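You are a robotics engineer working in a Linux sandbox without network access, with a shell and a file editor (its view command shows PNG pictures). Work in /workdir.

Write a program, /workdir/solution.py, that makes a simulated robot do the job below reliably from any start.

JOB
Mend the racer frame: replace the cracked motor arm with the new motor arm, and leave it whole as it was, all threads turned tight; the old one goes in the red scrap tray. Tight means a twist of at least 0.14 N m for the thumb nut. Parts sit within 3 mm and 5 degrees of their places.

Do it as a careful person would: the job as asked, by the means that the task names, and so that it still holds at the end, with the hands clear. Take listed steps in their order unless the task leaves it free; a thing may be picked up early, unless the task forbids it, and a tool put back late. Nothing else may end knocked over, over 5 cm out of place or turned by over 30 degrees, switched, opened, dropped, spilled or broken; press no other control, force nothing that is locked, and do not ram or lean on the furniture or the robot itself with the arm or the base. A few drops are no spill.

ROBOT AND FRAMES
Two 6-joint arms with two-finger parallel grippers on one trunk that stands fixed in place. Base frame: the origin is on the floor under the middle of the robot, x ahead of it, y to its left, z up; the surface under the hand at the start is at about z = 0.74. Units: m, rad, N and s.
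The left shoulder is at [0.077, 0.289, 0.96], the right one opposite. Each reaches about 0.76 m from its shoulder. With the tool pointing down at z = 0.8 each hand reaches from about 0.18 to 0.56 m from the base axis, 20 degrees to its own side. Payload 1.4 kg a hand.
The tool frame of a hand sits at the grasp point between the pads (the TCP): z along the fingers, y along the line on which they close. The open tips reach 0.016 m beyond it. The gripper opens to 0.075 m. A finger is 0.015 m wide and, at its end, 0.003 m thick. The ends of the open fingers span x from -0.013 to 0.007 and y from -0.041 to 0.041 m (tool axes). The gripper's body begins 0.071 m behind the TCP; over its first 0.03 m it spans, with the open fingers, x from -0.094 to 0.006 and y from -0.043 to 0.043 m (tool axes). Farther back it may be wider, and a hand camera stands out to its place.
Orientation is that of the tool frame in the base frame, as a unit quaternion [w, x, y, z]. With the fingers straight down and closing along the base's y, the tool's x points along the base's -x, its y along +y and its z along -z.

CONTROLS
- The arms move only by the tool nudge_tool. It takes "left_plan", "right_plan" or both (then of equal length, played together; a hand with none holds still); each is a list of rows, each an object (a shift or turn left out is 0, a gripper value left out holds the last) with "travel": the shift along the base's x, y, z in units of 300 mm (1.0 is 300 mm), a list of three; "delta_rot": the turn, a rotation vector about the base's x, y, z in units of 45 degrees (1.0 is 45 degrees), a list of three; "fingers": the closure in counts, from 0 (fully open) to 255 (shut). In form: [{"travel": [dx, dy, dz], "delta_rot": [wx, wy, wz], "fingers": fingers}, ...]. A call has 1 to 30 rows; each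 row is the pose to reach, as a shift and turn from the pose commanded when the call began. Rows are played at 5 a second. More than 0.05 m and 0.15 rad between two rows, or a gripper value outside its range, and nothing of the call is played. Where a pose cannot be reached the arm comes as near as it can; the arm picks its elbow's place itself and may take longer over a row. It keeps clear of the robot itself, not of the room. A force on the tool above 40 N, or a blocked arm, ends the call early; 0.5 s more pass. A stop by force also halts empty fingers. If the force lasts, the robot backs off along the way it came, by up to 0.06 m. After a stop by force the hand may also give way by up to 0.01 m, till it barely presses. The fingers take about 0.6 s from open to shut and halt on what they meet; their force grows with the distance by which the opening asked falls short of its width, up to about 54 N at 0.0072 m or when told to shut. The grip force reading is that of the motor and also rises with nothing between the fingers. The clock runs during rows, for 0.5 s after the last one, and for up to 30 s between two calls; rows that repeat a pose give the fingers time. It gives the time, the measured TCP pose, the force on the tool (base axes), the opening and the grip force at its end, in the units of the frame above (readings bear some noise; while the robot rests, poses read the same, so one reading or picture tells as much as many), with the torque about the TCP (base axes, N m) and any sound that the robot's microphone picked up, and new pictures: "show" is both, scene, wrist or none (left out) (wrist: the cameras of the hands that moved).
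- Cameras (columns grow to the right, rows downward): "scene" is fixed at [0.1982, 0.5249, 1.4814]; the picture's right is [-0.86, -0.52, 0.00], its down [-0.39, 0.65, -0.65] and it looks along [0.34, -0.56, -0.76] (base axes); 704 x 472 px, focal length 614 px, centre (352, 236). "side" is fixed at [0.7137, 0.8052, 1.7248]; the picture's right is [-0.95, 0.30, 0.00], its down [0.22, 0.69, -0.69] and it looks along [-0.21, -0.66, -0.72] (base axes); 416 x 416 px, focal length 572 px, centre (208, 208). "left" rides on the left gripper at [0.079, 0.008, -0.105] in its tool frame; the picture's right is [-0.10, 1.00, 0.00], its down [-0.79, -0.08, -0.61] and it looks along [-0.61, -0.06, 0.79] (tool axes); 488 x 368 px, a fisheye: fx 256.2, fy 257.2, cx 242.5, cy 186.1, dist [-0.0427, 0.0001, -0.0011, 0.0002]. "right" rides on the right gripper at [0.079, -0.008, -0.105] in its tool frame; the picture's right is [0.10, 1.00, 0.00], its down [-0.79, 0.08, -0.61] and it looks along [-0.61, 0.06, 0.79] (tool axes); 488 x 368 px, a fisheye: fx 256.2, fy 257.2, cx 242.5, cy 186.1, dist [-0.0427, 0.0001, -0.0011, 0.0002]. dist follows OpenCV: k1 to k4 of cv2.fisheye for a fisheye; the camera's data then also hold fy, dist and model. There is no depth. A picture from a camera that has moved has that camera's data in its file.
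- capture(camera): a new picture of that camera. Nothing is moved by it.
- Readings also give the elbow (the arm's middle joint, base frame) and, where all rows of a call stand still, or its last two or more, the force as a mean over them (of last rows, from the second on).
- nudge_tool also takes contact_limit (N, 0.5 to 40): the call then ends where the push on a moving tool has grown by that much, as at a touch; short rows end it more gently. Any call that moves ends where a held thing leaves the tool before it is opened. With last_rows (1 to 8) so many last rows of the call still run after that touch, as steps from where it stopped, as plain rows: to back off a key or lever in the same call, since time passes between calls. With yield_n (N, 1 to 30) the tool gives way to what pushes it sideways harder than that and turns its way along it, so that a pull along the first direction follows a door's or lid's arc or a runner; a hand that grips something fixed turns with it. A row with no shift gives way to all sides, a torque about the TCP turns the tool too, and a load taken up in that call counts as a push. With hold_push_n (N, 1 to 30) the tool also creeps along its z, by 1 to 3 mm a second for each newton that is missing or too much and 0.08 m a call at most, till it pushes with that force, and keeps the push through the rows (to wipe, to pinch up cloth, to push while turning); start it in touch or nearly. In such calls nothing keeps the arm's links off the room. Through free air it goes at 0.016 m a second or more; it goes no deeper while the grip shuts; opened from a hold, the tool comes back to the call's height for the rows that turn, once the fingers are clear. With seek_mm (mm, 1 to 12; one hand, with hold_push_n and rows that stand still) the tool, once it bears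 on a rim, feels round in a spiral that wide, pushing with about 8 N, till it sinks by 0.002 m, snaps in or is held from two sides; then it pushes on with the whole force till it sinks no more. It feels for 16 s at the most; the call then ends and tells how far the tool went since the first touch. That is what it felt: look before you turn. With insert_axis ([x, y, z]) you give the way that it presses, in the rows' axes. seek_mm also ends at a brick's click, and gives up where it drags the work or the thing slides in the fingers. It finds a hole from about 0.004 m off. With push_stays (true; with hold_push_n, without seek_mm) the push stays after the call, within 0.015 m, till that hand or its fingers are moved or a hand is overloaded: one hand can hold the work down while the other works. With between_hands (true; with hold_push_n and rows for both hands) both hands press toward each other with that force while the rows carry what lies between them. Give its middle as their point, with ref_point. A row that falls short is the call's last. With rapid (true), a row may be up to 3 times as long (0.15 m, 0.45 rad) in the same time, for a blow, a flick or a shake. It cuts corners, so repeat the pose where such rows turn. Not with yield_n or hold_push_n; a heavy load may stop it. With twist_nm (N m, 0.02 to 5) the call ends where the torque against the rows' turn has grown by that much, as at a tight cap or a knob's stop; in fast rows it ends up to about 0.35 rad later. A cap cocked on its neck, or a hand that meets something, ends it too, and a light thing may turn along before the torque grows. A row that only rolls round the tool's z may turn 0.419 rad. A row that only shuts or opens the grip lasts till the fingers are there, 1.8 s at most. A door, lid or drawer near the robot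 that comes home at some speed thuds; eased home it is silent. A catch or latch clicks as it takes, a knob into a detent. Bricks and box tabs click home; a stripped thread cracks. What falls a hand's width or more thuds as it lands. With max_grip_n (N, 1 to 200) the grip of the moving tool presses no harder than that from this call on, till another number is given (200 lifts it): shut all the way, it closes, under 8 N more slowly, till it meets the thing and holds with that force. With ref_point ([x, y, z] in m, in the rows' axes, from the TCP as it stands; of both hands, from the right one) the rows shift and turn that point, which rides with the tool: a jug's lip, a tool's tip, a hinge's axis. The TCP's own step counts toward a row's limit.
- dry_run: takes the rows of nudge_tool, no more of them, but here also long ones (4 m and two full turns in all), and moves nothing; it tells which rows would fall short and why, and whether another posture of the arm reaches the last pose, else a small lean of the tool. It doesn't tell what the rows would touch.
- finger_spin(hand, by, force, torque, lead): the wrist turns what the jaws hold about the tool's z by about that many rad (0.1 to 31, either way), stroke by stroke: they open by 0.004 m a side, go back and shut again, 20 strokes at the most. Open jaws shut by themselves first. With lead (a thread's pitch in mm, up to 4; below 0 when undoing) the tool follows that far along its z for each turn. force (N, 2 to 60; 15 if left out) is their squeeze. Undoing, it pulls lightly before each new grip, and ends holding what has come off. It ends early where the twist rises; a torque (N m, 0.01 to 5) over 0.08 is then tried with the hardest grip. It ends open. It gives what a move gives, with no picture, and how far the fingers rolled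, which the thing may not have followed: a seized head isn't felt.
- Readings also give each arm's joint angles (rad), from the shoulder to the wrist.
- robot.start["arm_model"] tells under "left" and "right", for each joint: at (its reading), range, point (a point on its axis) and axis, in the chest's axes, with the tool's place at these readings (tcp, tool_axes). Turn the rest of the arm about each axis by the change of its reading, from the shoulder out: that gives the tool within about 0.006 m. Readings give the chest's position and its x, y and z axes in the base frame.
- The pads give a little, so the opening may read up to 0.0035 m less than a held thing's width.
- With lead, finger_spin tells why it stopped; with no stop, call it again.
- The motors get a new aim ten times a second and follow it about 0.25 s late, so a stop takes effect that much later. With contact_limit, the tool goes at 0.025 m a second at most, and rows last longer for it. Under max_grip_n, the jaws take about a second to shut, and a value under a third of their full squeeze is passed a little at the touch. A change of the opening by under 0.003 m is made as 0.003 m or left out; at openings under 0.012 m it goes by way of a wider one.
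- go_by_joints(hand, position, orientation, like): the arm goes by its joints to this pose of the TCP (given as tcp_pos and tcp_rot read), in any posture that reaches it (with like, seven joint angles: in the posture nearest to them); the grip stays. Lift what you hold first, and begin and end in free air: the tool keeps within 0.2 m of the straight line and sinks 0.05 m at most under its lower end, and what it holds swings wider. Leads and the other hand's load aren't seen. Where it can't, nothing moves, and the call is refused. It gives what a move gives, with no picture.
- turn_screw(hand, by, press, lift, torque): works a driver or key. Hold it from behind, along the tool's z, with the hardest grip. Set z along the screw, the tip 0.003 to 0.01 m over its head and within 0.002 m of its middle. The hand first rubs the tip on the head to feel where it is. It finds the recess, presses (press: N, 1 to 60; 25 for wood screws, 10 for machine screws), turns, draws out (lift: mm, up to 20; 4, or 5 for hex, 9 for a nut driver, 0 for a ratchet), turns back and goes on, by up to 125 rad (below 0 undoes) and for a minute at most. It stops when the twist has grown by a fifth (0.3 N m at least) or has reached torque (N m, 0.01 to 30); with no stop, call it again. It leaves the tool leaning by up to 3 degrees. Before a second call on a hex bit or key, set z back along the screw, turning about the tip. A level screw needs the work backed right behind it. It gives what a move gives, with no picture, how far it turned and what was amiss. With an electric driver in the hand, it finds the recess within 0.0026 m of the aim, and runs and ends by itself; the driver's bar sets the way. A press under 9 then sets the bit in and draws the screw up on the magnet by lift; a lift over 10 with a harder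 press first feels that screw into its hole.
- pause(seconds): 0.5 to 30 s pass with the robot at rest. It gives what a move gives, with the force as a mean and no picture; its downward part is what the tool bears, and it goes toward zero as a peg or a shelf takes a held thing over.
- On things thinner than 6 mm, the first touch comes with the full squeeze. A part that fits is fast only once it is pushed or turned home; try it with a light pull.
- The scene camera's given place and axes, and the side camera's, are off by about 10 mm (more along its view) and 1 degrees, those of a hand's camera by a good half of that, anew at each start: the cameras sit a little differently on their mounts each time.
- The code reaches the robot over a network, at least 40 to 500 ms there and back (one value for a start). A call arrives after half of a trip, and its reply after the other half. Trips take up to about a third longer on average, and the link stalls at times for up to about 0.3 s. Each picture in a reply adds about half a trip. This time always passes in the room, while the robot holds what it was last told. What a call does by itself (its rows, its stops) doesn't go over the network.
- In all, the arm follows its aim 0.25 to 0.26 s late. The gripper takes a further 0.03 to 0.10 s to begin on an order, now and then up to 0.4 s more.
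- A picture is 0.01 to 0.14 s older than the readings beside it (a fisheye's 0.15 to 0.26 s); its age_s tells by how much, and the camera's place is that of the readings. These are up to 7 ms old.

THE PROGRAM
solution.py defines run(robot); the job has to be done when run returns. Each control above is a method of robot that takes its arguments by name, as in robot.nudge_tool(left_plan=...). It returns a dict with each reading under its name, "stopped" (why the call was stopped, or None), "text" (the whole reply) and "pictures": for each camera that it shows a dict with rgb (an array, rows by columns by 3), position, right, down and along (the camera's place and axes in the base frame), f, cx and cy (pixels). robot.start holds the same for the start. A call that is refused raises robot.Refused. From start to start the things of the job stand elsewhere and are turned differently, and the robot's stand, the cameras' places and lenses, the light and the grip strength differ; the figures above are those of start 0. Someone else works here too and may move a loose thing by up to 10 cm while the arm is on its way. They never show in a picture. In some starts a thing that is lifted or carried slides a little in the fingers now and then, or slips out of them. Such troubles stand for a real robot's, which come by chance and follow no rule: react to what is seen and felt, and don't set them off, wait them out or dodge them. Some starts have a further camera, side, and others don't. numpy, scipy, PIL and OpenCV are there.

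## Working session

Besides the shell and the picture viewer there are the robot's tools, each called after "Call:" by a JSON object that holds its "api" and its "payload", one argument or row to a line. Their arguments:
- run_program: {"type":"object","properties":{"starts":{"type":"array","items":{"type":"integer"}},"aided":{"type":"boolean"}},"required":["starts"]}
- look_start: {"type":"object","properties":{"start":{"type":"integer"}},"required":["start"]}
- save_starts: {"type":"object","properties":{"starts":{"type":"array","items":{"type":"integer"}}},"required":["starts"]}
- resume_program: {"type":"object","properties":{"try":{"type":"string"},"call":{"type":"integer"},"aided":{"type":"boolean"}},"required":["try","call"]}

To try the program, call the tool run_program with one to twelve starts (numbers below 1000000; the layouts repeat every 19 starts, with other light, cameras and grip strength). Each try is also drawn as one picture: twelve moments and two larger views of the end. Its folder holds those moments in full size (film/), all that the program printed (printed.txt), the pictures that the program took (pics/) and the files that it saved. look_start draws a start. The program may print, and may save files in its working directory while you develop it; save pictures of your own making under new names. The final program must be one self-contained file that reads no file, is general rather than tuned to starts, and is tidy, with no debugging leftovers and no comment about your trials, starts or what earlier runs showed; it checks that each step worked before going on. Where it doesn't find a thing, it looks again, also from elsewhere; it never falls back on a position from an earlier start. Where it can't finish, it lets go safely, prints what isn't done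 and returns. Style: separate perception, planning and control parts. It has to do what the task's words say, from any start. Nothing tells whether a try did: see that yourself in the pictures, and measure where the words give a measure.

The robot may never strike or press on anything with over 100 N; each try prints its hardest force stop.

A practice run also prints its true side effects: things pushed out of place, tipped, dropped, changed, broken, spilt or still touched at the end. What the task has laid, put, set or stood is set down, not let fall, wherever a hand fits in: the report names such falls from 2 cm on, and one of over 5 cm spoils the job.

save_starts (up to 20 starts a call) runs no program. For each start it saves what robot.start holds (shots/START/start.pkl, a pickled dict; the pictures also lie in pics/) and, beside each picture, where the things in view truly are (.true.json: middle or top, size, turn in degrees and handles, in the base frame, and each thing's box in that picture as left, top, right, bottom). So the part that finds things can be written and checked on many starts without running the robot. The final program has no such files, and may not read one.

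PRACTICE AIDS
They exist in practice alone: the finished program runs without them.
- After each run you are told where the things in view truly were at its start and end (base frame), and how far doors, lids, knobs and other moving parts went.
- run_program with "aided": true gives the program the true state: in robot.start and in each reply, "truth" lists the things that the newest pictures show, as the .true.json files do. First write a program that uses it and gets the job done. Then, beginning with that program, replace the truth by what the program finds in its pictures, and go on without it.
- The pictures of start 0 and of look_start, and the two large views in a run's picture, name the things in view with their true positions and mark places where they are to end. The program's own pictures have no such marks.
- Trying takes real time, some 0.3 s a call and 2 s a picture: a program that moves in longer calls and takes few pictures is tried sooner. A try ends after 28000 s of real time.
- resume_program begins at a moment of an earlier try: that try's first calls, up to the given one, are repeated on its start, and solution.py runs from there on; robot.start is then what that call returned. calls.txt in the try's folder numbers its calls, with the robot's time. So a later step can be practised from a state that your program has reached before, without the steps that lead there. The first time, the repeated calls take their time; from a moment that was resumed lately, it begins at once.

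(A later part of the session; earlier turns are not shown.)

```bash
cd /workdir/dev; wc -l geo.py cam.py kin.py solids.py shapes.py belief.py fit.py find.py arm.py bench.py plan.py hand.py skills.py job.py dv.py dbg.py opt.py; cat mk.sh; cat geo.py cam.py kin.py
```

```text
  104 geo.py
   47 cam.py
   74 kin.py
  180 solids.py
   97 shapes.py
  115 belief.py
   95 fit.py
   68 find.py
   62 arm.py
  167 bench.py
  133 plan.py
  123 hand.py
  222 skills.py
  229 job.py
   37 dv.py
   87 dbg.py
    1 opt.py
 1841 total
#!/bin/bash
cd /workdir/dev; cat geo.py cam.py kin.py solids.py shapes.py belief.py fit.py find.py arm.py bench.py plan.py hand.py skills.py job.py "$@" > ../solution.py; python3 -m py_compile ../solution.py
import copy
import math
from dataclasses import dataclass
from functools import partial

import cv2
import numpy as np
from scipy.spatial import ConvexHull
from scipy.spatial.transform import Rotation

MM = 1e-3
DEG = math.pi / 180
TABLE_HEIGHT = 0.74


def turn(vector):
    """Rotation matrix of a rotation vector."""
    return cv2.Rodrigues(np.array(vector, float))[0]


def turn_of(matrix):
    """Rotation vector of a rotation matrix."""
    return Rotation.from_matrix(matrix).as_rotvec()


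def pose(position=(0, 0, 0), rotation=None):
    out = np.eye(4)
    out[:3, 3] = position
    if rotation is not None:
        out[:3, :3] = rotation
    return out


def flat_pose(x, y, z, yaw=0.0):
    return pose((x, y, z), turn((0, 0, yaw)))


def inverse(frame):
    return pose(-frame[:3, :3].T @ frame[:3, 3], frame[:3, :3].T)


def carry(frame, points):
    """Points given in a frame, expressed in that frame's parent."""
    return np.asarray(points, float) @ frame[:3, :3].T + frame[:3, 3]


def raised(frame, height):
    return pose((0, 0, height)) @ frame


def yaw_of(frame):
    return math.atan2(frame[1, 0], frame[0, 0])


def tilt_of(frame):
    return math.acos(min(1.0, frame[2, 2]))


def levelled(frame, height):
    return flat_pose(frame[0, 3], frame[1, 3], height, yaw_of(frame))


def wrap(angle):
    return (angle + math.pi) % (2 * math.pi) - math.pi


def unit(vectors):
    return vectors / (np.linalg.norm(vectors, axis=-1, keepdims=True) + 1e-12)


def ramp(values, zero, one):
    return np.clip((values - zero) / (one - zero), 0, 1)


def nudged(frame, twist, pivot):
    """A frame shifted by twist[:3] and turned by twist[3:] about a pivot, all in its parent's axes."""
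    rotation = turn(twist[3:])
    return pose(pivot + twist[:3] - rotation @ pivot, rotation) @ frame


def twist_between(old, new, pivot):
    """The twist for which nudged(old, twist, pivot) equals new."""
    change = new @ inverse(old)
    return np.r_[carry(change, pivot) - pivot, turn_of(change[:3, :3])]


def adjoint(frame):
    """Matrix that expresses a twist about a frame's origin, in its axes, as one of its parent."""
    x, y, z = frame[:3, 3]
    out = np.zeros((6, 6))
    out[:3, :3] = out[3:, 3:] = frame[:3, :3]
    out[:3, 3:] = np.array([[0, -z, y], [z, 0, -x], [-y, x, 0]]) @ frame[:3, :3]
    return out


def spread(shift, angle):
    """Covariance of a twist from its standard deviations in millimetres and degrees."""
    return np.diag(np.r_[np.broadcast_to(shift, 3) * MM, np.broadcast_to(angle, 3) * DEG] ** 2)


def flat_spread(shift, angle):
    return spread((shift, shift, 0), (0, 0, angle))


class View:
    """One picture with its lens and the camera pose that the robot reports for it."""

    def __init__(self, picture):
        self.rgb = np.asarray(picture["rgb"], np.float32)
        self.focal = np.array([picture["f"], picture.get("fy", picture["f"])], float)
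        self.fisheye = picture.get("model") == "fisheye"
        self.centre = np.array([picture["cx"], picture["cy"]], float) - (0.0 if self.fisheye else 0.5)
        self.dist = np.asarray(picture["dist"], float) if self.fisheye else np.zeros(4)
        axes = np.column_stack([picture["right"], picture["down"], picture["along"]])
        self.reported = pose(picture["position"], Rotation.from_matrix(axes).as_matrix())

    def _bent(self, angle):
        square = angle * angle
        k = self.dist
        return angle * (1 + square * (k[0] + square * (k[1] + square * (k[2] + square * k[3]))))

    def project(self, points):
        """Pixels of points given in the camera's frame."""
        off_axis = np.hypot(points[..., 0], points[..., 1]) + 1e-12
        if self.fisheye:
            radius = self._bent(np.arctan2(off_axis, points[..., 2]))
        else:
            radius = off_axis / np.maximum(points[..., 2], 1e-6)
        return points[..., :2] * (radius / off_axis)[..., None] * self.focal + self.centre

    def rays(self, pixels):
        """Unit directions of pixels in the camera's frame."""
        plane = (np.asarray(pixels, float) - self.centre) / self.focal
        radius = np.linalg.norm(plane, axis=-1) + 1e-12
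        angle = radius.copy() if self.fisheye else np.arctan(radius)
        for _ in range(6 if self.fisheye else 0):
            angle = np.minimum(angle + radius - self._bent(angle), 1.6)
        return np.concatenate([plane * (np.sin(angle) / radius)[..., None], np.cos(angle)[..., None]], -1)

    def shows(self, pixels, margin=4):
        height, width = self.rgb.shape[:2]
        inside = (pixels >= margin).all(-1) & (pixels[..., 0] < width - margin) & (pixels[..., 1] < height - margin)
        if self.fisheye:
            inside &= np.linalg.norm((pixels - self.centre) / self.focal, axis=-1) < 0.96
        return inside

    def sample(self, pixels):
        """Colours at pixels of the shape (rows, columns, 2)."""
        return cv2.remap(self.rgb, pixels.astype(np.float32), None, cv2.INTER_LINEAR, borderMode=cv2.BORDER_REPLICATE)


MOVING_JOINTS = [0, 1, 3, 4, 5, 6]
ELBOW, LEAST_ELBOW_BEND = 2, 0.55


class Chain:
    """Forward and inverse kinematics of one arm, as its motors read it."""

    def __init__(self, model, chest):
        self.zero = np.array(model["at"])[MOVING_JOINTS]
        self.limits = np.array(model["range"])[MOVING_JOINTS]
        self.limits[ELBOW, 0] = LEAST_ELBOW_BEND
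        self.points = carry(chest, np.array(model["point"])[MOVING_JOINTS])
        self.axes = unit(np.array(model["axis"])[MOVING_JOINTS] @ chest[:3, :3].T)
        tool_axes = Rotation.from_matrix(np.array(model["tool_axes"]).T).as_matrix()
        self.tool = chest @ pose(model["tcp"], tool_axes)

    def shifted(self, offsets):
        """The same arm with its joints lying off their readings by these offsets."""
        other = copy.copy(self)
        other.zero = self.zero - offsets
        return other

    def forward(self, joints):
        """The tool's pose, and its twist about the TCP for a unit turn of each joint."""
        rotations = map(turn, self.axes * (joints - self.zero)[:, None])
        frame, axes, points = np.eye(4), np.empty((6, 3)), np.empty((6, 3))
        for i, rotation in enumerate(rotations):
            axes[i], points[i] = frame[:3, :3] @ self.axes[i], carry(frame, self.points[i])
            frame = frame @ pose(self.points[i] - rotation @ self.points[i], rotation)
        tool = frame @ self.tool
        return tool, np.hstack([np.cross(axes, tool[:3, 3] - points), axes]).T

    def tool_at(self, joints):
        return self.forward(joints)[0]

    def reconcile(self, joints, tool):
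        """The joint angles that agree best with the joints' readings and the tool's, both of which are rounded."""
        modelled, jacobian = self.forward(joints)
        gain = jacobian.T @ np.linalg.inv(jacobian @ jacobian.T + spread(0.25, 0.08) / 0.001 ** 2)
        return joints + gain @ twist_between(modelled, tool, modelled[:3, 3])

    def margin(self, joints):
        return min((joints - self.limits[:, 0]).min(), (self.limits[:, 1] - joints).min())

    def within(self, joints):
        return np.clip(joints, self.limits[:, 0] + 0.01, self.limits[:, 1] - 0.01)

    def guess(self, goal):
        """Rough joint angles for a pose: the first and the last joint turned as its bearing and heading ask."""
        bearings = [math.atan2(*(frame[:2, 3] - self.points[0, :2])[::-1]) for frame in (self.tool, goal)]
        swing = wrap(bearings[1] - bearings[0])
        joints = self.zero.copy()
        joints[0] += swing * np.sign(self.axes[0, 2])
        joints[5] = wrap(joints[5] + (yaw_of(goal) - yaw_of(self.tool) - swing) * np.sign(self.axes[5, 2]))
        return self.within(joints)

    def solve(self, goal, seed):
        """Joint angles for a tool pose, near a seed, and whether they reach it; if not, the position comes first."""
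        joints = np.array(seed, float)
        weights = np.array([1, 1, 1, 0.05, 0.05, 0.05])
        low, high = self.limits.T + [[0.02], [-0.02]]
        for _ in range(40):
            tool, jacobian = self.forward(joints)
            error = twist_between(tool, goal, tool[:3, 3]) * weights
            jacobian = jacobian * weights[:, None]
            for _ in range(2):
                step = np.linalg.solve(jacobian.T @ jacobian + 1e-6 * np.eye(6), jacobian.T @ error)
                jacobian = jacobian * ~(((joints <= low) & (step < 0)) | ((joints >= high) & (step > 0)))
            joints = np.clip(joints + step / max(1.0, np.abs(step).max() / 0.3), low, high)
            if np.abs(step).max() < 1e-4:
                break
        return joints, bool(np.linalg.norm(error) < 1e-4)
```

```bash
cd /workdir/dev; cat shapes.py belief.py
```

```text
MOTOR_AT, PINS_AT, STUDS_AT = 112, (18, 42), (-52, 52)
SEAT_YAWS = [(45 + 90 * k) * DEG for k in range(4)]
ARM_SEATS = [flat_pose(0, 0, 23 * MM, yaw) for yaw in SEAT_YAWS]
PLATE_SEAT = flat_pose(0, 0, 29 * MM)
NUT_SEATS = [flat_pose(x * MM, 0, 33 * MM) for x in STUDS_AT]
THREAD_PITCH, THREAD_TURNS = 1 * MM, 6
TRAY_FLOOR = 4 * MM

TABLE_SHAPE = [Block((-1500, 1500), (-1500, 1500), (-20, 0), "table")]
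BACKDROP_SHAPE = [Solid(np.array([(x, y, z) for x in (-0.9, 0.9) for y in (-0.9, 0.9) for z in (0.3, 0.31)]), "metal")]
JIG_SHAPE = [Block((-101, 101), (-101, 101), (0, 4), "metal"), Block((-36, 36), (-27, 27), (4, 20.5), "unknown"),
             *(Drum(MOTOR_AT * math.cos(yaw), MOTOR_AT * math.sin(yaw), 14.5, (4, 23), "unknown") for yaw in SEAT_YAWS)]
BODY_SHAPE = [Block((-65, 65), (-22, 22), (20.5, 23), "dark"),
              *(Block((0, 49), (-9, 9), (20.5, 23), "dark", yaw) for yaw in SEAT_YAWS),
              *(Drum(r * math.cos(yaw), r * math.sin(yaw), 1.45, (29, 29.1), "metal") for yaw in SEAT_YAWS for r in PINS_AT),
              *(Drum(x, 0, 5.9, (23, 28.9), "red") for x in STUDS_AT),
              *(Drum(x, 0, 2.4, (28.9, 39.2), "metal") for x in STUDS_AT)]
ARM_SHAPE = [Block((12, MOTOR_AT), (-8, 8), (0, 6), "dark", holes=[(r, 0, 2.9) for r in PINS_AT]),
             Drum(MOTOR_AT, 0, 15, (0, 6), "dark"), Drum(MOTOR_AT, 0, 13, (6, 9.3), "dark"),
             Drum(MOTOR_AT, 0, 14, (9.3, 20.3), "purple"), Drum(MOTOR_AT, 0, 12.5, (20.3, 23.5), "unknown"),
             Drum(MOTOR_AT, 0, 3, (23, 35), "unknown")]
CRACKED_SHAPE = ARM_SHAPE + [Block((47, 69), (-9, 9), (-1, 7), "unknown"), Block((69, 89.6), (-8.5, 8.5), (-0.5, 6.5), "red")]
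PLATE_SHAPE = [Block((-65.2, 65.2), (-22, 22), (0, 3.3), "green", holes=[(x, 0, 3.55) for x in STUDS_AT]),
               Block((-16, 16), (-15, 15), (3.3, 20), "green")]
NUT_SHAPE = [Drum(0, 0, 10.9, (5.5, 15.5), "shiny"), Drum(0, 0, 8, (0, 5.5), "unknown"), Drum(0, 0, 3.25, (15.4, 15.55), "black")]
TRAY_SHAPE = [Block((-94, 94), (-64.5, 64.5), (0, 3.5), "red"),
              *(Block(xs, (-64.5, 64.5), (0, 28), "red") for xs in ((-94, -88), (88, 94))),
              *(Block((-94, 94), ys, (0, 28), "red") for ys in ((-64.5, -58), (58, 64.5)))]

# Cuts through a finger in the tool's frame, in millimetres: z, near x, far x, thickness.
FINGER_CUTS = [(16, 5.5, -5.3, 2.6), (5, 6, -15.5, 4.1), (-12, 6, -27.6, 7.1), (-46, 6, -64, 21.4)]


def finger_rings(opening, side, grow):
    return [np.array([(x, side * (opening / MM / 2 + y), z + grow) for x, y in
                      ((near + grow, -grow), (near + grow, thick + grow), (far - grow, 2.3), (far - grow, -grow))]) * MM
            for z, near, far, thick in FINGER_CUTS]


def finger_shapes(opening, exact=False):
    """Both fingers in the tool's frame: exact, or grown a little as a cover for what they hide."""
    solids = [Block((-96, 14), (-80, 80), (-80, -44), "unknown")]
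    for side in (-1, 1):
        rings = finger_rings(opening, side, 0.0 if exact else 0.8)
        for low, high in zip(rings, rings[1:]):
            lines = [(low[1], high[1]), (low[3], high[3])] + ([(low[0], low[1]), (low[0], low[3])] if low is rings[0] else [])
            solids.append(Solid(np.vstack([low, high]), "dark" if exact else "unknown", lines if exact else ()))
    return solids


def pairs(points):
    """Points with their mirror images across both level axes."""
    return sorted({(i * x, j * y, z) for x, y, z in points for i in (-1, 1) for j in (-1, 1)})


def ring(radius, z, count=8):
    return [tuple(point) for point in circle(0, 0, z, radius, count)[0]]


@dataclass(eq=False)
class Kind:
    """A kind of thing, in millimetres."""

    name: str
    shape: list
    marks: dict  # spots by which it is recognised from above, by the look they must have
    symmetry: int = 1  # how often it looks the same in a full turn; 0 if it is round
    spine: tuple = (0,)  # places along its x axis that cover its footprint
    holes: tuple = (0,)  # places along its x axis that have to line up when it is fitted
    depth: float = 0  # how far it sinks over its pins or studs
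    spot: tuple = (0, 0, 0)  # where the fingertips take it
    width: float = 0  # its width there
    height: float = 0  # its height there
    leeway: float = 0  # how far above that spot the table may stop the fingertips


RACER_MARKS = {"green": pairs([(0, 0, 49), (30, 0, 33), (30, 14, 33), (45, 17, 33), (60, 17, 33)]),
               "purple": pairs([(79, 79, 39)]),
               "grey": pairs([(35, 35, 29), (0, 50, 6), (25, 80, 6), (85, 30, 6)]),
               "table": pairs([(0, 122, 0), (30, 122, 0), (122, 0, 0), (122, 30, 0)])}
ARM_MARKS = {"purple": [(MOTOR_AT, 0, 16)], "grey": [(x, 0, 5) for x in (26, 32, 52, 60, 68, 76)],
             "table": [(x, y, 0) for x in (15, 35, 55) for y in (-18, 18)] + [(0, 0, 0)]}
ARM = Kind("motor arm", ARM_SHAPE, ARM_MARKS, 1, (15, 50, 85, 115), PINS_AT, 6, (65, 0, -2), 16, 6, 4)
CRACKED = Kind("cracked motor arm", CRACKED_SHAPE,
               {"purple": [(MOTOR_AT, 0, 16)], "grey": [(x, 0, 5) for x in (20, 26, 32, 38)], "red": [(75, 0, 6), (83, 0, 6)]},
               1, ARM.spine, PINS_AT, 6, (65, 0, 0), 16, 6)
PLATE = Kind("clamp plate", PLATE_SHAPE,
             {"green": pairs([(0, 0, 20), (35, 0, 4), (35, 16, 4), (60, 16, 4)]),
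              "not green": pairs([(74, 0, 0), (74, 15, 0), (40, 31, 0), (60, 31, 0)])},
             2, (-55, -20, 20, 55), STUDS_AT, 10.5, (0, 0, 7), 30, 20)
NUT = Kind("thumb nut", NUT_SHAPE, {"grey": ring(6.5, 16), "black": [(0, 0, 16)], "table": ring(26, 0)},
           0, spot=(0, 0, 4), width=21, height=16)
TRAY = Kind("scrap tray", TRAY_SHAPE,
            {"red": pairs([(0, 0, 4), (40, 20, 4), (90, 0, 28), (90, 40, 28), (0, 60, 28), (70, 60, 28)]),
             "not red": pairs([(106, 0, 14), (106, 45, 14), (0, 77, 14), (70, 77, 14)])}, 2)


class Belief:
    """One joint Gaussian estimate of the errors of the arms and the poses of the cameras and parts."""

    def __init__(self):
        self.nodes, self.doubt = [], np.zeros((0, 0))

    def enrol(self, node, covariance):
        size = len(self.doubt)
        node.span = slice(size, size + len(covariance))
        self.nodes.append(node)
        self.doubt = np.pad(self.doubt, (0, len(covariance)))
        self.loosen(node, covariance)

    def loosen(self, node, covariance):
        self.doubt[node.span, node.span] += covariance

    def restate(self, node, rows):
        """Let a node's error become this linear function of all the errors."""
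        self.doubt[node.span] = rows @ self.doubt
        self.doubt[:, node.span] = self.doubt @ rows.T

    def rows(self, node, matrix):
        out = np.zeros((len(matrix), len(self.doubt)))
        out[:, node.span] = matrix
        return out

    def remember(self):
        return [node.state for node in self.nodes], self.doubt.copy()

    def recall(self, memory, change=None):
        """Go back to a remembered estimate, moved by a change of the errors if one is given."""
        states, doubt = memory
        self.doubt = doubt.copy()
        for node, state in zip(self.nodes, states):
            node.state = state if change is None else node.shifted(state, change[node.span])

    def gain(self, slope, slack):
        return self.doubt @ slope.T @ np.linalg.inv(slope @ self.doubt @ slope.T + slack)

    def explain(self, slope, twist, slack=spread(0.01, 0.01)):
        """The likeliest change of the errors that gives a twist, which depends on them by this slope."""
        return self.gain(slope, slack) @ twist

    def impose(self, slope, values, deviations):
        """Take in measured values that depend on the errors by this slope."""
        gain = self.gain(slope, np.diag(np.square(deviations)))
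        self.recall(self.remember(), gain @ values)
        self.doubt -= gain @ slope @ self.doubt


class Body:
    """A part or a camera: a pose relative to its parent, or to the room if it has none."""

    def __init__(self, belief, shape=(), frame=None, parent=None, covariance=np.zeros((6, 6))):
        self.belief, self.shape, self.parent = belief, shape, parent
        self.placed = frame is not None
        self.state = frame if self.placed else np.eye(4)
        belief.enrol(self, covariance)

    @staticmethod
    def shifted(state, twist):
        return state @ pose(twist[:3], turn(twist[3:]))

    @property
    def world(self):
        return self.parent.world @ self.state if self.parent else self.state

    def slope(self):
        """The body's twist in the room for a unit change of each error."""
        own = self.belief.rows(self, adjoint(self.world))
        return own + self.parent.slope() if self.parent else own

    def slope_against(self, other):
        return adjoint(inverse(self.world)) @ (self.slope() - other.slope() if other else self.slope())

    def put(self, frame, covariance, parent=None):
        """Forget what was known of the pose, and assume this one."""
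        self.belief.restate(self, self.belief.rows(self, np.zeros((6, 6))))
        self.belief.loosen(self, covariance)
        self.state, self.parent, self.placed = frame, parent, True

    def attach(self, parent):
        """From now on the body moves with this parent."""
        self.belief.restate(self, self.slope_against(parent))
        self.state, self.parent = inverse(parent.world) @ self.world, parent

    def loosen(self, covariance, frame=np.eye(4)):
        """Allow for a chance movement, given in a frame that rides with the body."""
        self.belief.loosen(self, adjoint(frame) @ covariance @ adjoint(frame).T)

    def bear_on(self, other, height, point, deviation):
        """Take in that a point of the body lies at this height in another body's frame."""
        relative = inverse(other.world) @ self.world
        slope = np.r_[relative[2, :3], np.cross(point, relative[2, :3])] @ self.slope_against(other)
        self.belief.impose(slope[None], [height - carry(relative, point)[2]], [deviation])


class Part(Body):
    """A body that can be picked up or moved."""

    def __init__(self, belief, kind):
        super().__init__(belief, kind.shape)
        self.kind = kind

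    def spine(self):
        return carry(self.world, [(x * MM, 0, 0) for x in self.kind.spine])

    def holes(self):
        return np.array([(x * MM, 0, 0) for x in self.kind.holes])

    def jostle(self, shift, angle):
        """Allow for a chance movement on the level, in millimetres and degrees."""
        self.loosen(flat_spread(shift, angle), pose(self.holes().mean(0)))
```

```bash
cd /workdir/dev; cat fit.py find.py arm.py bench.py
```

```text
EDGE_NOISE = 0.8
MODEL_SLACK = spread(0.1, 0.05)
WIDE, NEAR = (10, 8, 6, 4, 2.5, 1.5, 1.5), (6, 4, 2.5, 1.5, 1.5)
SEARCH_SIGMAS, SEARCH_STEPS, SEARCH_COUNTS = 4.5, np.array([4.0, 3.0, 3.0]), (3, 16, 20)


class Sighting:
    """A group of bodies in one picture, among others that may hide it: brings the belief in line with its edges."""

    def __init__(self, view, camera, group, others):
        self.view, self.camera, self.belief, self.group = view, camera, camera.belief, group
        self.bodies = group + [body for body in others if body not in group]
        self.agreeing, self.expected = np.zeros((2, len(group)))

    def frames(self, bodies):
        back = inverse(self.camera.world)
        return np.array([back @ body.world for body in bodies])

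    def outline(self):
        return Outline(self.view, [body.shape for body in self.bodies], self.frames(self.bodies), len(self.group))

    @property
    def share(self):
        """The share of the expected edges that the last fit found."""
        return self.agreeing.sum() / max(1, self.expected.sum())

    def misses(self, body):
        """Whether the last fit failed to find a body of the group that should have shown."""
        k = self.group.index(body)
        return self.expected[k] >= 12 and self.agreeing[k] < 0.6 * self.expected[k]

    def guesses(self):
        """Likely changes of the errors under which the picture shows many of the group's edges, the best first."""
        outline, frames = self.outline(), self.frames(self.group)
        outline.thin_out(250)
        if len(outline.points) < 12:
            return
        seen, slope = outline.seen(frames), self.group[0].slope_against(self.camera)
        values, vectors = np.linalg.eigh(slope @ self.belief.doubt @ slope.T)
        twists = vectors * np.sqrt(np.maximum(values, 0))
        shifts, turns = np.split(adjoint(frames[0]) @ twists, 2)
        motions = shifts.T + np.cross(turns.T, seen[:, None])
        flow = (self.view.project(seen[:, None] + 1e-3 * motions) - self.view.project(seen)[:, None]) / 1e-3
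        blur, ways = (found[..., -3:] for found in np.linalg.eigh(np.einsum("eic,ejc->ij", flow, flow) / len(seen)))
        counts = np.minimum(np.round(np.sqrt(np.abs(blur)) * SEARCH_SIGMAS / SEARCH_STEPS), SEARCH_COUNTS)
        grid = np.stack(np.meshgrid(*(np.arange(-n, n + 1) * SEARCH_SIGMAS / max(n, 1) for n in counts)), -1).reshape(-1, 3)
        grid = grid[np.linalg.norm(grid, axis=1) <= SEARCH_SIGMAS]
        trials = grid @ ways.T
        score = outline.support(self.view.project(seen[:, None] + np.einsum("ti,eic->etc", trials, motions))).mean(0)
        score -= 0.003 * (grid ** 2).sum(1)
        for _ in range(3):
            best = score.argmax()
            if score[best] < 0.15:
                return
            yield self.belief.explain(slope, twists @ trials[best])
            score[(grid - grid[best]) ** 2 @ blur < 6 ** 2] = 0

    def fit(self, change, reaches=NEAR):
        """Refine the belief on the group's edges, beginning at a change of the errors."""
        belief, memory = self.belief, self.belief.remember()
        belief.recall(memory, change)
        doubt, trusted = belief.doubt, np.ones(len(self.group), bool)
        for reach in reaches:
            outline = self.outline()
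            if not len(outline.points):
                break
            found, clarity = outline.match(self.frames(self.group), reach)
            slopes = {k: self.group[k].slope_against(self.camera) for k in np.unique(outline.owner) if trusted[k]}
            for _ in range(3):
                gaps, jacobian = outline.gaps(self.frames(self.group), found)
                weights = clarity / (1 + (gaps / (0.3 * reach)) ** 2) / EDGE_NOISE ** 2
                stiffness, pull = np.zeros_like(doubt), np.zeros(len(doubt))
                for k, slope in slopes.items():
                    own = outline.owner == k
                    weighted = jacobian[own].T * weights[own]
                    soften = slope.T @ np.linalg.inv(np.eye(6) + weighted @ jacobian[own] @ MODEL_SLACK)
                    stiffness += soften @ weighted @ jacobian[own] @ slope
                    pull += soften @ weighted @ gaps[own]
                doubt = np.linalg.solve(np.eye(len(doubt)) + memory[1] @ stiffness, memory[1])
                change = doubt @ (stiffness @ change - pull)
                belief.recall(memory, change)
            agree = (np.abs(outline.gaps(self.frames(self.group), found)[0]) < 1.0) & (clarity > 0.3)
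            self.agreeing, self.expected = (np.bincount(outline.owner, counted, len(self.group)) for counted in (agree, None))
            trusted = (self.agreeing > 0.4 * self.expected) | (reach > 3)
        belief.doubt = (doubt + doubt.T) / 2

    def confirm(self, changes=None, reaches=NEAR, least=12):
        """Fit from one guess after another. Gives whether one was borne out; if none was, the belief stays."""
        memory = self.belief.remember()
        for change in self.guesses() if changes is None else changes:
            self.fit(change, reaches)
            if self.share > 0.55 and self.agreeing.sum() >= least:
                return True
            self.belief.recall(memory)
        return False
CELL = 3 * MM
WORK_AREA = np.array([[0.12, -0.48], [0.72, 0.63]])


def table_look(view, camera):
    """The table's look in a picture: the commonest bright hue over the work area."""
    spots = np.stack(np.meshgrid(*(np.linspace(low, high, 60) for low, high in WORK_AREA.T), TABLE_HEIGHT), -1)
    pixels = view.project(carry(inverse(camera), spots[:, :, 0]))
    looks = look_of(view.sample(pixels))[view.shows(pixels)]
    looks = looks[(looks[:, 0] > 4.1) & (np.abs(looks[:, 1] - 0.3) < 0.35) & (np.abs(looks[:, 2]) < 0.2)]
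    if len(looks) < 30:
        return np.array(LOOKS["table"])
    crowd = (np.abs(looks[:, 1] - looks[:, 1, None]) < 0.04).sum(1)
    return np.median(looks[np.abs(looks[:, 1] - looks[crowd.argmax(), 1]) < 0.07], axis=0)


class Overhead:
    """A picture seen as from above: how much each spot of the work area looks like each kind of surface."""

    def __init__(self, view, camera, table, covers=()):
        self.view, self.back = view, inverse(camera)
        shade, blue, green = np.moveaxis(look_of(cv2.GaussianBlur(view.rgb, (0, 0), 0.8)) - table, -1, 0)
        plain = ramp(np.abs(green), 0.25, 0.13)
        red = ramp(blue, -0.6, -0.85) * ramp(green, -0.15, -0.3)
        leaf = ramp(green, 0.2, 0.35) * ramp(blue, -0.3, -0.45)
        wide = np.ones((5, 5))
        self.kinds = {
            "table": plain * ramp(np.abs(blue), 0.17, 0.1) * ramp(shade, -1.2, -0.8),
            "grey": plain * np.maximum(ramp(blue, -0.08, -0.16) * ramp(blue, -0.6, -0.45), ramp(shade, -0.5, -0.9)),
            "black": cv2.dilate(ramp(shade - cv2.blur(shade, (11, 11)), -0.1, -0.35), wide),
            "purple": cv2.blur(cv2.dilate(ramp(green, -0.15, -0.3) * ramp(blue, -0.1, 0.05), wide), (3, 3)),
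            "green": leaf, "not green": 1 - leaf, "red": red, "not red": 1 - red}
        self.clear = np.ones(shade.shape, np.float32)
        if covers:
            coarse = np.stack(np.meshgrid(*(np.arange(2, size, 4) for size in shade.shape[::-1])), -1)
            depth = first_hits([c.shape for c in covers], [self.back @ c.world for c in covers], view.rays(coarse.reshape(-1, 2)))[0]
            free = np.isinf(depth).reshape(coarse.shape[:2]).astype(np.float32)
            self.clear = cv2.resize(cv2.erode(free, np.ones((3, 3))), shade.shape[::-1])

    def layer(self, kind, xs, ys, height, unseen):
        spots = np.stack(np.meshgrid(xs, ys, TABLE_HEIGHT + height, indexing="ij"), -1)[:, :, 0]
        pixels = self.view.project(carry(self.back, spots)).astype(np.float32)
        seen = self.view.shows(pixels) * cv2.remap(self.clear, pixels, None, cv2.INTER_LINEAR)
        return (seen * cv2.remap(self.kinds[kind], pixels, None, cv2.INTER_LINEAR) + (1 - seen) * unseen).astype(np.float32)

    def locate(self, marks, area, yaws, allowed=None):
        """The pose on the table at which a thing's marks fit best, and how well they do, from 0 to 1."""
        border = math.ceil(max(math.hypot(x, y) for spots in marks.values() for x, y, _ in spots) * MM / CELL)
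        xs, ys = (np.arange(low - border * CELL, high + border * CELL, CELL) for low, high in np.transpose(area))
        layers = {(kind, z): self.layer(kind, xs, ys, z * MM, 0.45)
                  for kind, spots in marks.items() for z in {spot[2] for spot in spots}}
        xs, ys = xs[border:-border], ys[border:-border]
        start = np.ones((len(xs), len(ys)), np.float32)
        if allowed:
            start *= allowed(np.stack(np.meshgrid(xs, ys, indexing="ij"), -1))
        best = 0.0, flat_pose(xs[0], ys[0], TABLE_HEIGHT)
        for yaw in yaws:
            score = start.copy()
            for kind, spots in marks.items():
                cells = border + np.round(carry(flat_pose(0, 0, 0, yaw), spots) * MM / CELL).astype(int)
                score *= sum(layers[kind, spot[2]][i:i + len(xs), j:j + len(ys)] for spot, (i, j, _) in zip(spots, cells)) / len(spots)
            score = cv2.blur(score, (3, 3)) / 2 + score / 2
            i, j = np.unravel_index(score.argmax(), score.shape)
            if score[i, j] > best[0]:
                best = float(score[i, j]), flat_pose(xs[i], ys[j], TABLE_HEIGHT, yaw)
        return best


STEADY_ERRORS = np.array([40, 40, 55, 55, 40, 40]) * 1e-3
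PASSING_ERRORS = np.array([5, 5, 7, 7, 5, 5]) * 1e-3
BASE_ERRORS, FINGERTIP_ERRORS = np.full(3, 2 * MM), np.full(3, 4 * MM)


class Arm:
    """Where a hand truly is: its readings corrected by steady joint offsets, a shifted base and passing errors."""

    def __init__(self, belief, start, side):
        chest = pose(start["chest position"], Rotation.from_matrix(np.array(start["chest axes"]).T).as_matrix())
        self.belief, self.side, self.chain = belief, side, Chain(start["arm_model"][side], chest)
        self.state, self.joints, self.pictured_joints = np.zeros(15), self.chain.zero, self.chain.zero
        belief.enrol(self, np.diag(np.r_[STEADY_ERRORS, BASE_ERRORS, PASSING_ERRORS] ** 2))
        working = pose((0.45, self.chain.tool[1, 3], TABLE_HEIGHT + 0.04), self.chain.tool[:3, :3])
        jacobian = self.chain.forward(self.chain.solve(working, self.joints)[0])[1]
        belief.impose(belief.rows(self, np.pad(jacobian[:3], ((0, 0), (0, 9)))), np.zeros(3), FINGERTIP_ERRORS)
        self.fingers = Body(belief, frame=np.eye(4), parent=self)
        self.note(start)
        mount = inverse(self.read) @ View(start["pictures"][side]).reported
        self.camera = Body(belief, frame=mount, parent=self, covariance=spread(6, 0.5))

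    def note(self, reply):
        """Take in the readings of a reply; the passing errors change as the arm moves."""
        w, x, y, z = reply[self.side + "_tcp_rot"]
        self.read = pose(reply[self.side + "_tcp_pos"], Rotation.from_quat([x, y, z, w]).as_matrix())
        self.opening = reply[self.side + "_grip_width"]
        joints = self.chain.reconcile(np.array(reply[self.side + "_joint angles"])[MOVING_JOINTS], self.read)
        travel = np.abs(joints - self.joints)
        play, kept = 0.0004 + np.minimum(0.002, travel / 2 + travel.max() / 20), 1.0
        if self.side in reply.get("pictures", {}):
            kept, self.pictured_joints = math.exp(-np.abs(joints - self.pictured_joints).max() / 0.5), joints
        fade = np.r_[np.ones(9), np.full(6, kept)]
        self.joints, self.state = joints, self.state * fade
        self.belief.restate(self, self.belief.rows(self, np.diag(fade)))
        self.belief.loosen(self, np.diag(np.r_[np.zeros(9), PASSING_ERRORS ** 2 * (1 - kept ** 2) + play ** 2]))

    @staticmethod
    def shifted(state, change):
        return state + change

    @property
    def offsets(self):
        return self.state[:6] + self.state[9:]

    def world_at(self, joints):
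        return pose(self.state[6:9]) @ self.chain.tool_at(joints + self.offsets)

    @property
    def world(self):
        return self.world_at(self.joints)

    def slope(self):
        tool, jacobian = self.chain.forward(self.joints + self.offsets)
        about = adjoint(pose(tool[:3, 3] + self.state[6:9]))
        return self.belief.rows(self, about @ np.hstack([jacobian, np.eye(6)[:, :3], jacobian]))

    def joints_for(self, goal, seed=None):
        """The joint readings that put the tool truly at a pose, and whether they do."""
        chain = self.chain.shifted(self.offsets)
        return chain.solve(pose(-self.state[6:9]) @ goal, chain.guess(goal) if seed is None else seed)


class Bench:
    """What is known about the things on the table, and the ways to measure them in pictures."""

    def __init__(self, start):
        belief = self.belief = Belief()
        self.arms = {side: Arm(belief, start, side) for side in ("left", "right")}
        self.views = {name: View(picture) for name, picture in start["pictures"].items()}
        self.fixed_cameras = [name for name in self.views if name not in self.arms]
        self.cameras = {name: self.arms[name].camera if name in self.arms else
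                        Body(belief, frame=view.reported, covariance=spread(12, 1.2)) for name, view in self.views.items()}
        self.tables = {name: table_look(view, view.reported) for name, view in self.views.items()}
        self.table = Body(belief, TABLE_SHAPE, flat_pose(0, 0, TABLE_HEIGHT))
        self.jig, self.body = Body(belief, JIG_SHAPE), Body(belief, BODY_SHAPE)
        self.fitted = [Part(belief, ARM) for _ in ARM_SEATS]
        self.nuts = [Part(belief, NUT) for _ in NUT_SEATS]
        self.plate, self.spare, self.tray = Part(belief, PLATE), Part(belief, ARM), Part(belief, TRAY)
        self.parts = [*self.fitted, *self.nuts, self.plate, self.spare, self.tray]
        for arm in self.arms.values():
            self.calibrate(arm)

    def calibrate(self, arm):
        """Measure how a hand's camera sits on its mount, from the fingers' outline."""
        view, camera = self.views[arm.side], arm.camera
        arm.fingers.shape = finger_shapes(arm.opening, True)
        backdrop = Body(self.belief, BACKDROP_SHAPE, np.eye(4), camera)
        sighting = Sighting(view, camera, [arm.fingers], [backdrop])
        outline, frames = sighting.outline(), sighting.frames([arm.fingers])
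        span = np.arange(-16, 16.1) * MM
        shifts = np.stack(np.meshgrid(span, span, span[::4]), -1).reshape(-1, 3)
        support = outline.support(view.project(outline.seen(frames)[:, None] - shifts)).mean(0)
        change = np.zeros(len(self.belief.doubt))
        change[camera.span][:3] = shifts[(support - 0.003 * (shifts ** 2).sum(1) / (6 * MM) ** 2).argmax()]
        sighting.fit(change, (4, 3, 2.5, 1.5, 1.5))

    @property
    def things(self):
        return [thing for thing in (self.table, self.jig, self.body, *self.parts) if thing.placed]

    @property
    def racer(self):
        return [self.body, self.jig, *(part for part in self.parts if part.parent is self.body)]

    def load_of(self, name):
        """The part in the hand that carries this camera, if there is one."""
        return next((part for part in self.parts if name in self.arms and part.parent is self.arms[name]), None)

    def covers(self, name):
        if name not in self.arms:
            return []
        self.arms[name].fingers.shape = finger_shapes(self.arms[name].opening)
        return [self.arms[name].fingers]

    def overhead(self, name):
        load = [self.load_of(name)] if self.load_of(name) else []
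        return Overhead(self.views[name], self.cameras[name].world, self.tables[name], self.covers(name) + load)

    def sighting(self, name, group):
        return Sighting(self.views[name], self.cameras[name], group, self.things + self.covers(name))

    def find_racer(self, name):
        """Search a picture for the whole racer. Gives whether it was found."""
        score, frame = self.overhead(name).locate(RACER_MARKS, WORK_AREA, np.arange(-90, 90, 5) * DEG)
        self.jig.put(frame, flat_spread(40, 6))
        self.body.put(np.eye(4), flat_spread(0.5, 0.4), self.jig)
        for part, seat in zip(self.fitted, ARM_SEATS):
            part.put(seat, flat_spread(0.4, 0.5), self.body)
        self.plate.put(PLATE_SEAT, flat_spread(0.4, 0.3), self.body)
        for nut, seat in zip(self.nuts, NUT_SEATS):
            nut.put(seat, spread(0.2, 0), self.body)
        return self.register(name)

    def register(self, name):
        """Bring a picture in line with the racer, which may show well away from where it is expected."""
        centre, camera = self.jig.world, self.cameras[name]
        marks = {look: spots for look, spots in RACER_MARKS.items() if look != "green" or self.plate.parent is self.body}
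        _, frame = self.overhead(name).locate(marks, centre[:2, 3] + [[-0.11], [0.11]], yaw_of(centre) + np.arange(-15, 16, 3) * DEG)
        twist = twist_between(np.eye(4), inverse(centre) @ frame, np.zeros(3))
        change = self.belief.explain(self.jig.slope_against(camera), twist, spread(1, 1))
        return self.sighting(name, self.racer).confirm([change], WIDE, 60)

    def find_cracked(self):
        """The fitted arm that bears the red tape, or None if no picture shows it clearly."""
        scores = np.zeros(len(self.fitted))
        for name in self.views:
            overhead = self.overhead(name)
            for k, part in enumerate(self.fitted):
                x, y, z = carry(part.world, (79 * MM, 0, 6 * MM))
                scores[k] = max(scores[k], overhead.layer("red", [x - CELL, x, x + CELL], [y - CELL, y, y + CELL], z - TABLE_HEIGHT, 0).mean())
        if scores.max() < 0.5 or np.sort(scores)[-2] > 0.25:
            return None
        cracked = self.fitted[scores.argmax()]
        cracked.kind, cracked.shape = CRACKED, CRACKED.shape
        return cracked

    def see_racer(self, name, target=None):
        """Measure the racer and what sits on it. Gives whether it shows, with the target in its place."""
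        for part in self.racer[2:]:
            if part.kind is not NUT:
                part.jostle(0.1, 0.2)
        self.body.loosen(flat_spread(0.1, 0.1))
        sighting = self.sighting(name, self.racer)
        return sighting.confirm(least=60) and not (target in self.racer[2:] and sighting.misses(target))

    def see_load(self, name):
        """Measure how the part in a hand sits: as before, or slid along the pads if that fits clearly better."""
        load, before = self.load_of(name), self.belief.remember()
        best = 0, before
        for chance, handicap in ((spread(0.05, 0.1), 0), (spread((3, 0.5, 3), (1, 6, 1)), 0.12)):
            load.loosen(chance, inverse(load.state) @ pose((0, 0, 8 * MM)))
            sighting = self.sighting(name, [load])
            if sighting.confirm() and sighting.share - handicap > best[0]:
                best = sighting.share - handicap, self.belief.remember()
            self.belief.recall(before)
        self.belief.recall(best[1])

    def observe(self, name, target=None):
        """Update the estimate from a camera's newest picture. Gives whether the target shows where it is expected."""
        if self.load_of(name):
            self.see_load(name)
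        racer_seen = self.see_racer(name, target)
        if target is None or target in self.racer:
            return target is None or racer_seen
        target.jostle(0.7, 1)
        return self.sighting(name, [target]).confirm()

    def racer_lift(self, name, point):
        """How far a picture shows the racer lifted off its jig under a point of the room; infinite if it isn't seen."""
        memory, local = self.belief.remember(), carry(inverse(self.body.world), point)
        self.body.loosen(spread((0.7, 0.7, 2.5), (1.5, 1.5, 0.7)))
        seen = self.see_racer(name)
        lift = carry(self.body.state, local)[2] - local[2] if seen else math.inf
        self.belief.recall(memory)
        return lift

    def search(self, name, part, rejected=(), area=WORK_AREA):
        """Search a picture for a part that lies on the table. Gives how well its marks fit, and its rough pose."""
        taken = [*rejected, *(other.world[:2, 3] for other in self.parts if other.placed and other is not part
                              and other.kind.holes == part.kind.holes and other.kind is not TRAY)]
        yaws = np.arange(0, 360 / part.kind.symmetry, 5) * DEG if part.kind.symmetry else [0.0]

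        def allowed(spots):
            return np.all([np.linalg.norm(spots - spot, axis=-1) > 15 * MM for spot in taken], axis=0)

        score, frame = self.overhead(name).locate(part.kind.marks, area, yaws, allowed)
        if part.kind.symmetry == 2 and abs(wrap(yaw_of(frame) - yaw_of(part.world))) > 90 * DEG:
            frame = frame @ flat_pose(0, 0, 0, math.pi)
        return score, frame

    def pinpoint(self, name, part, rough):
        """Measure a part that a close picture should show near a rough pose. Gives whether it is there."""
        _, frame = self.search(name, part, area=rough[:2, 3] + [[-0.035], [0.035]])
        part.put(frame, flat_spread(4, 5))
        part.placed = self.observe(name, part)
        return part.placed

    def room(self, names, ignored):
        """Grid lines over the work area, and the distance from each crossing to what isn't bare table."""
        xs, ys = (np.arange(low, high, CELL) for low, high in WORK_AREA.T)
        bare = np.max([self.overhead(name).layer("table", xs, ys, 0, 0) for name in names], axis=0)
        bare = np.pad(cv2.medianBlur(bare, 3)[1:-1, 1:-1] > 0.5, 1).astype(np.uint8)
        for part in self.parts:
            if part.placed and part is not ignored:
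                for i, j in np.round((part.spine()[:, :2] - WORK_AREA[0]) / CELL).astype(int):
                    cv2.circle(bare, (int(j), int(i)), 3, 0, -1)
        return xs, ys, cv2.distanceTransform(bare, cv2.DIST_L2, 5) * CELL
```

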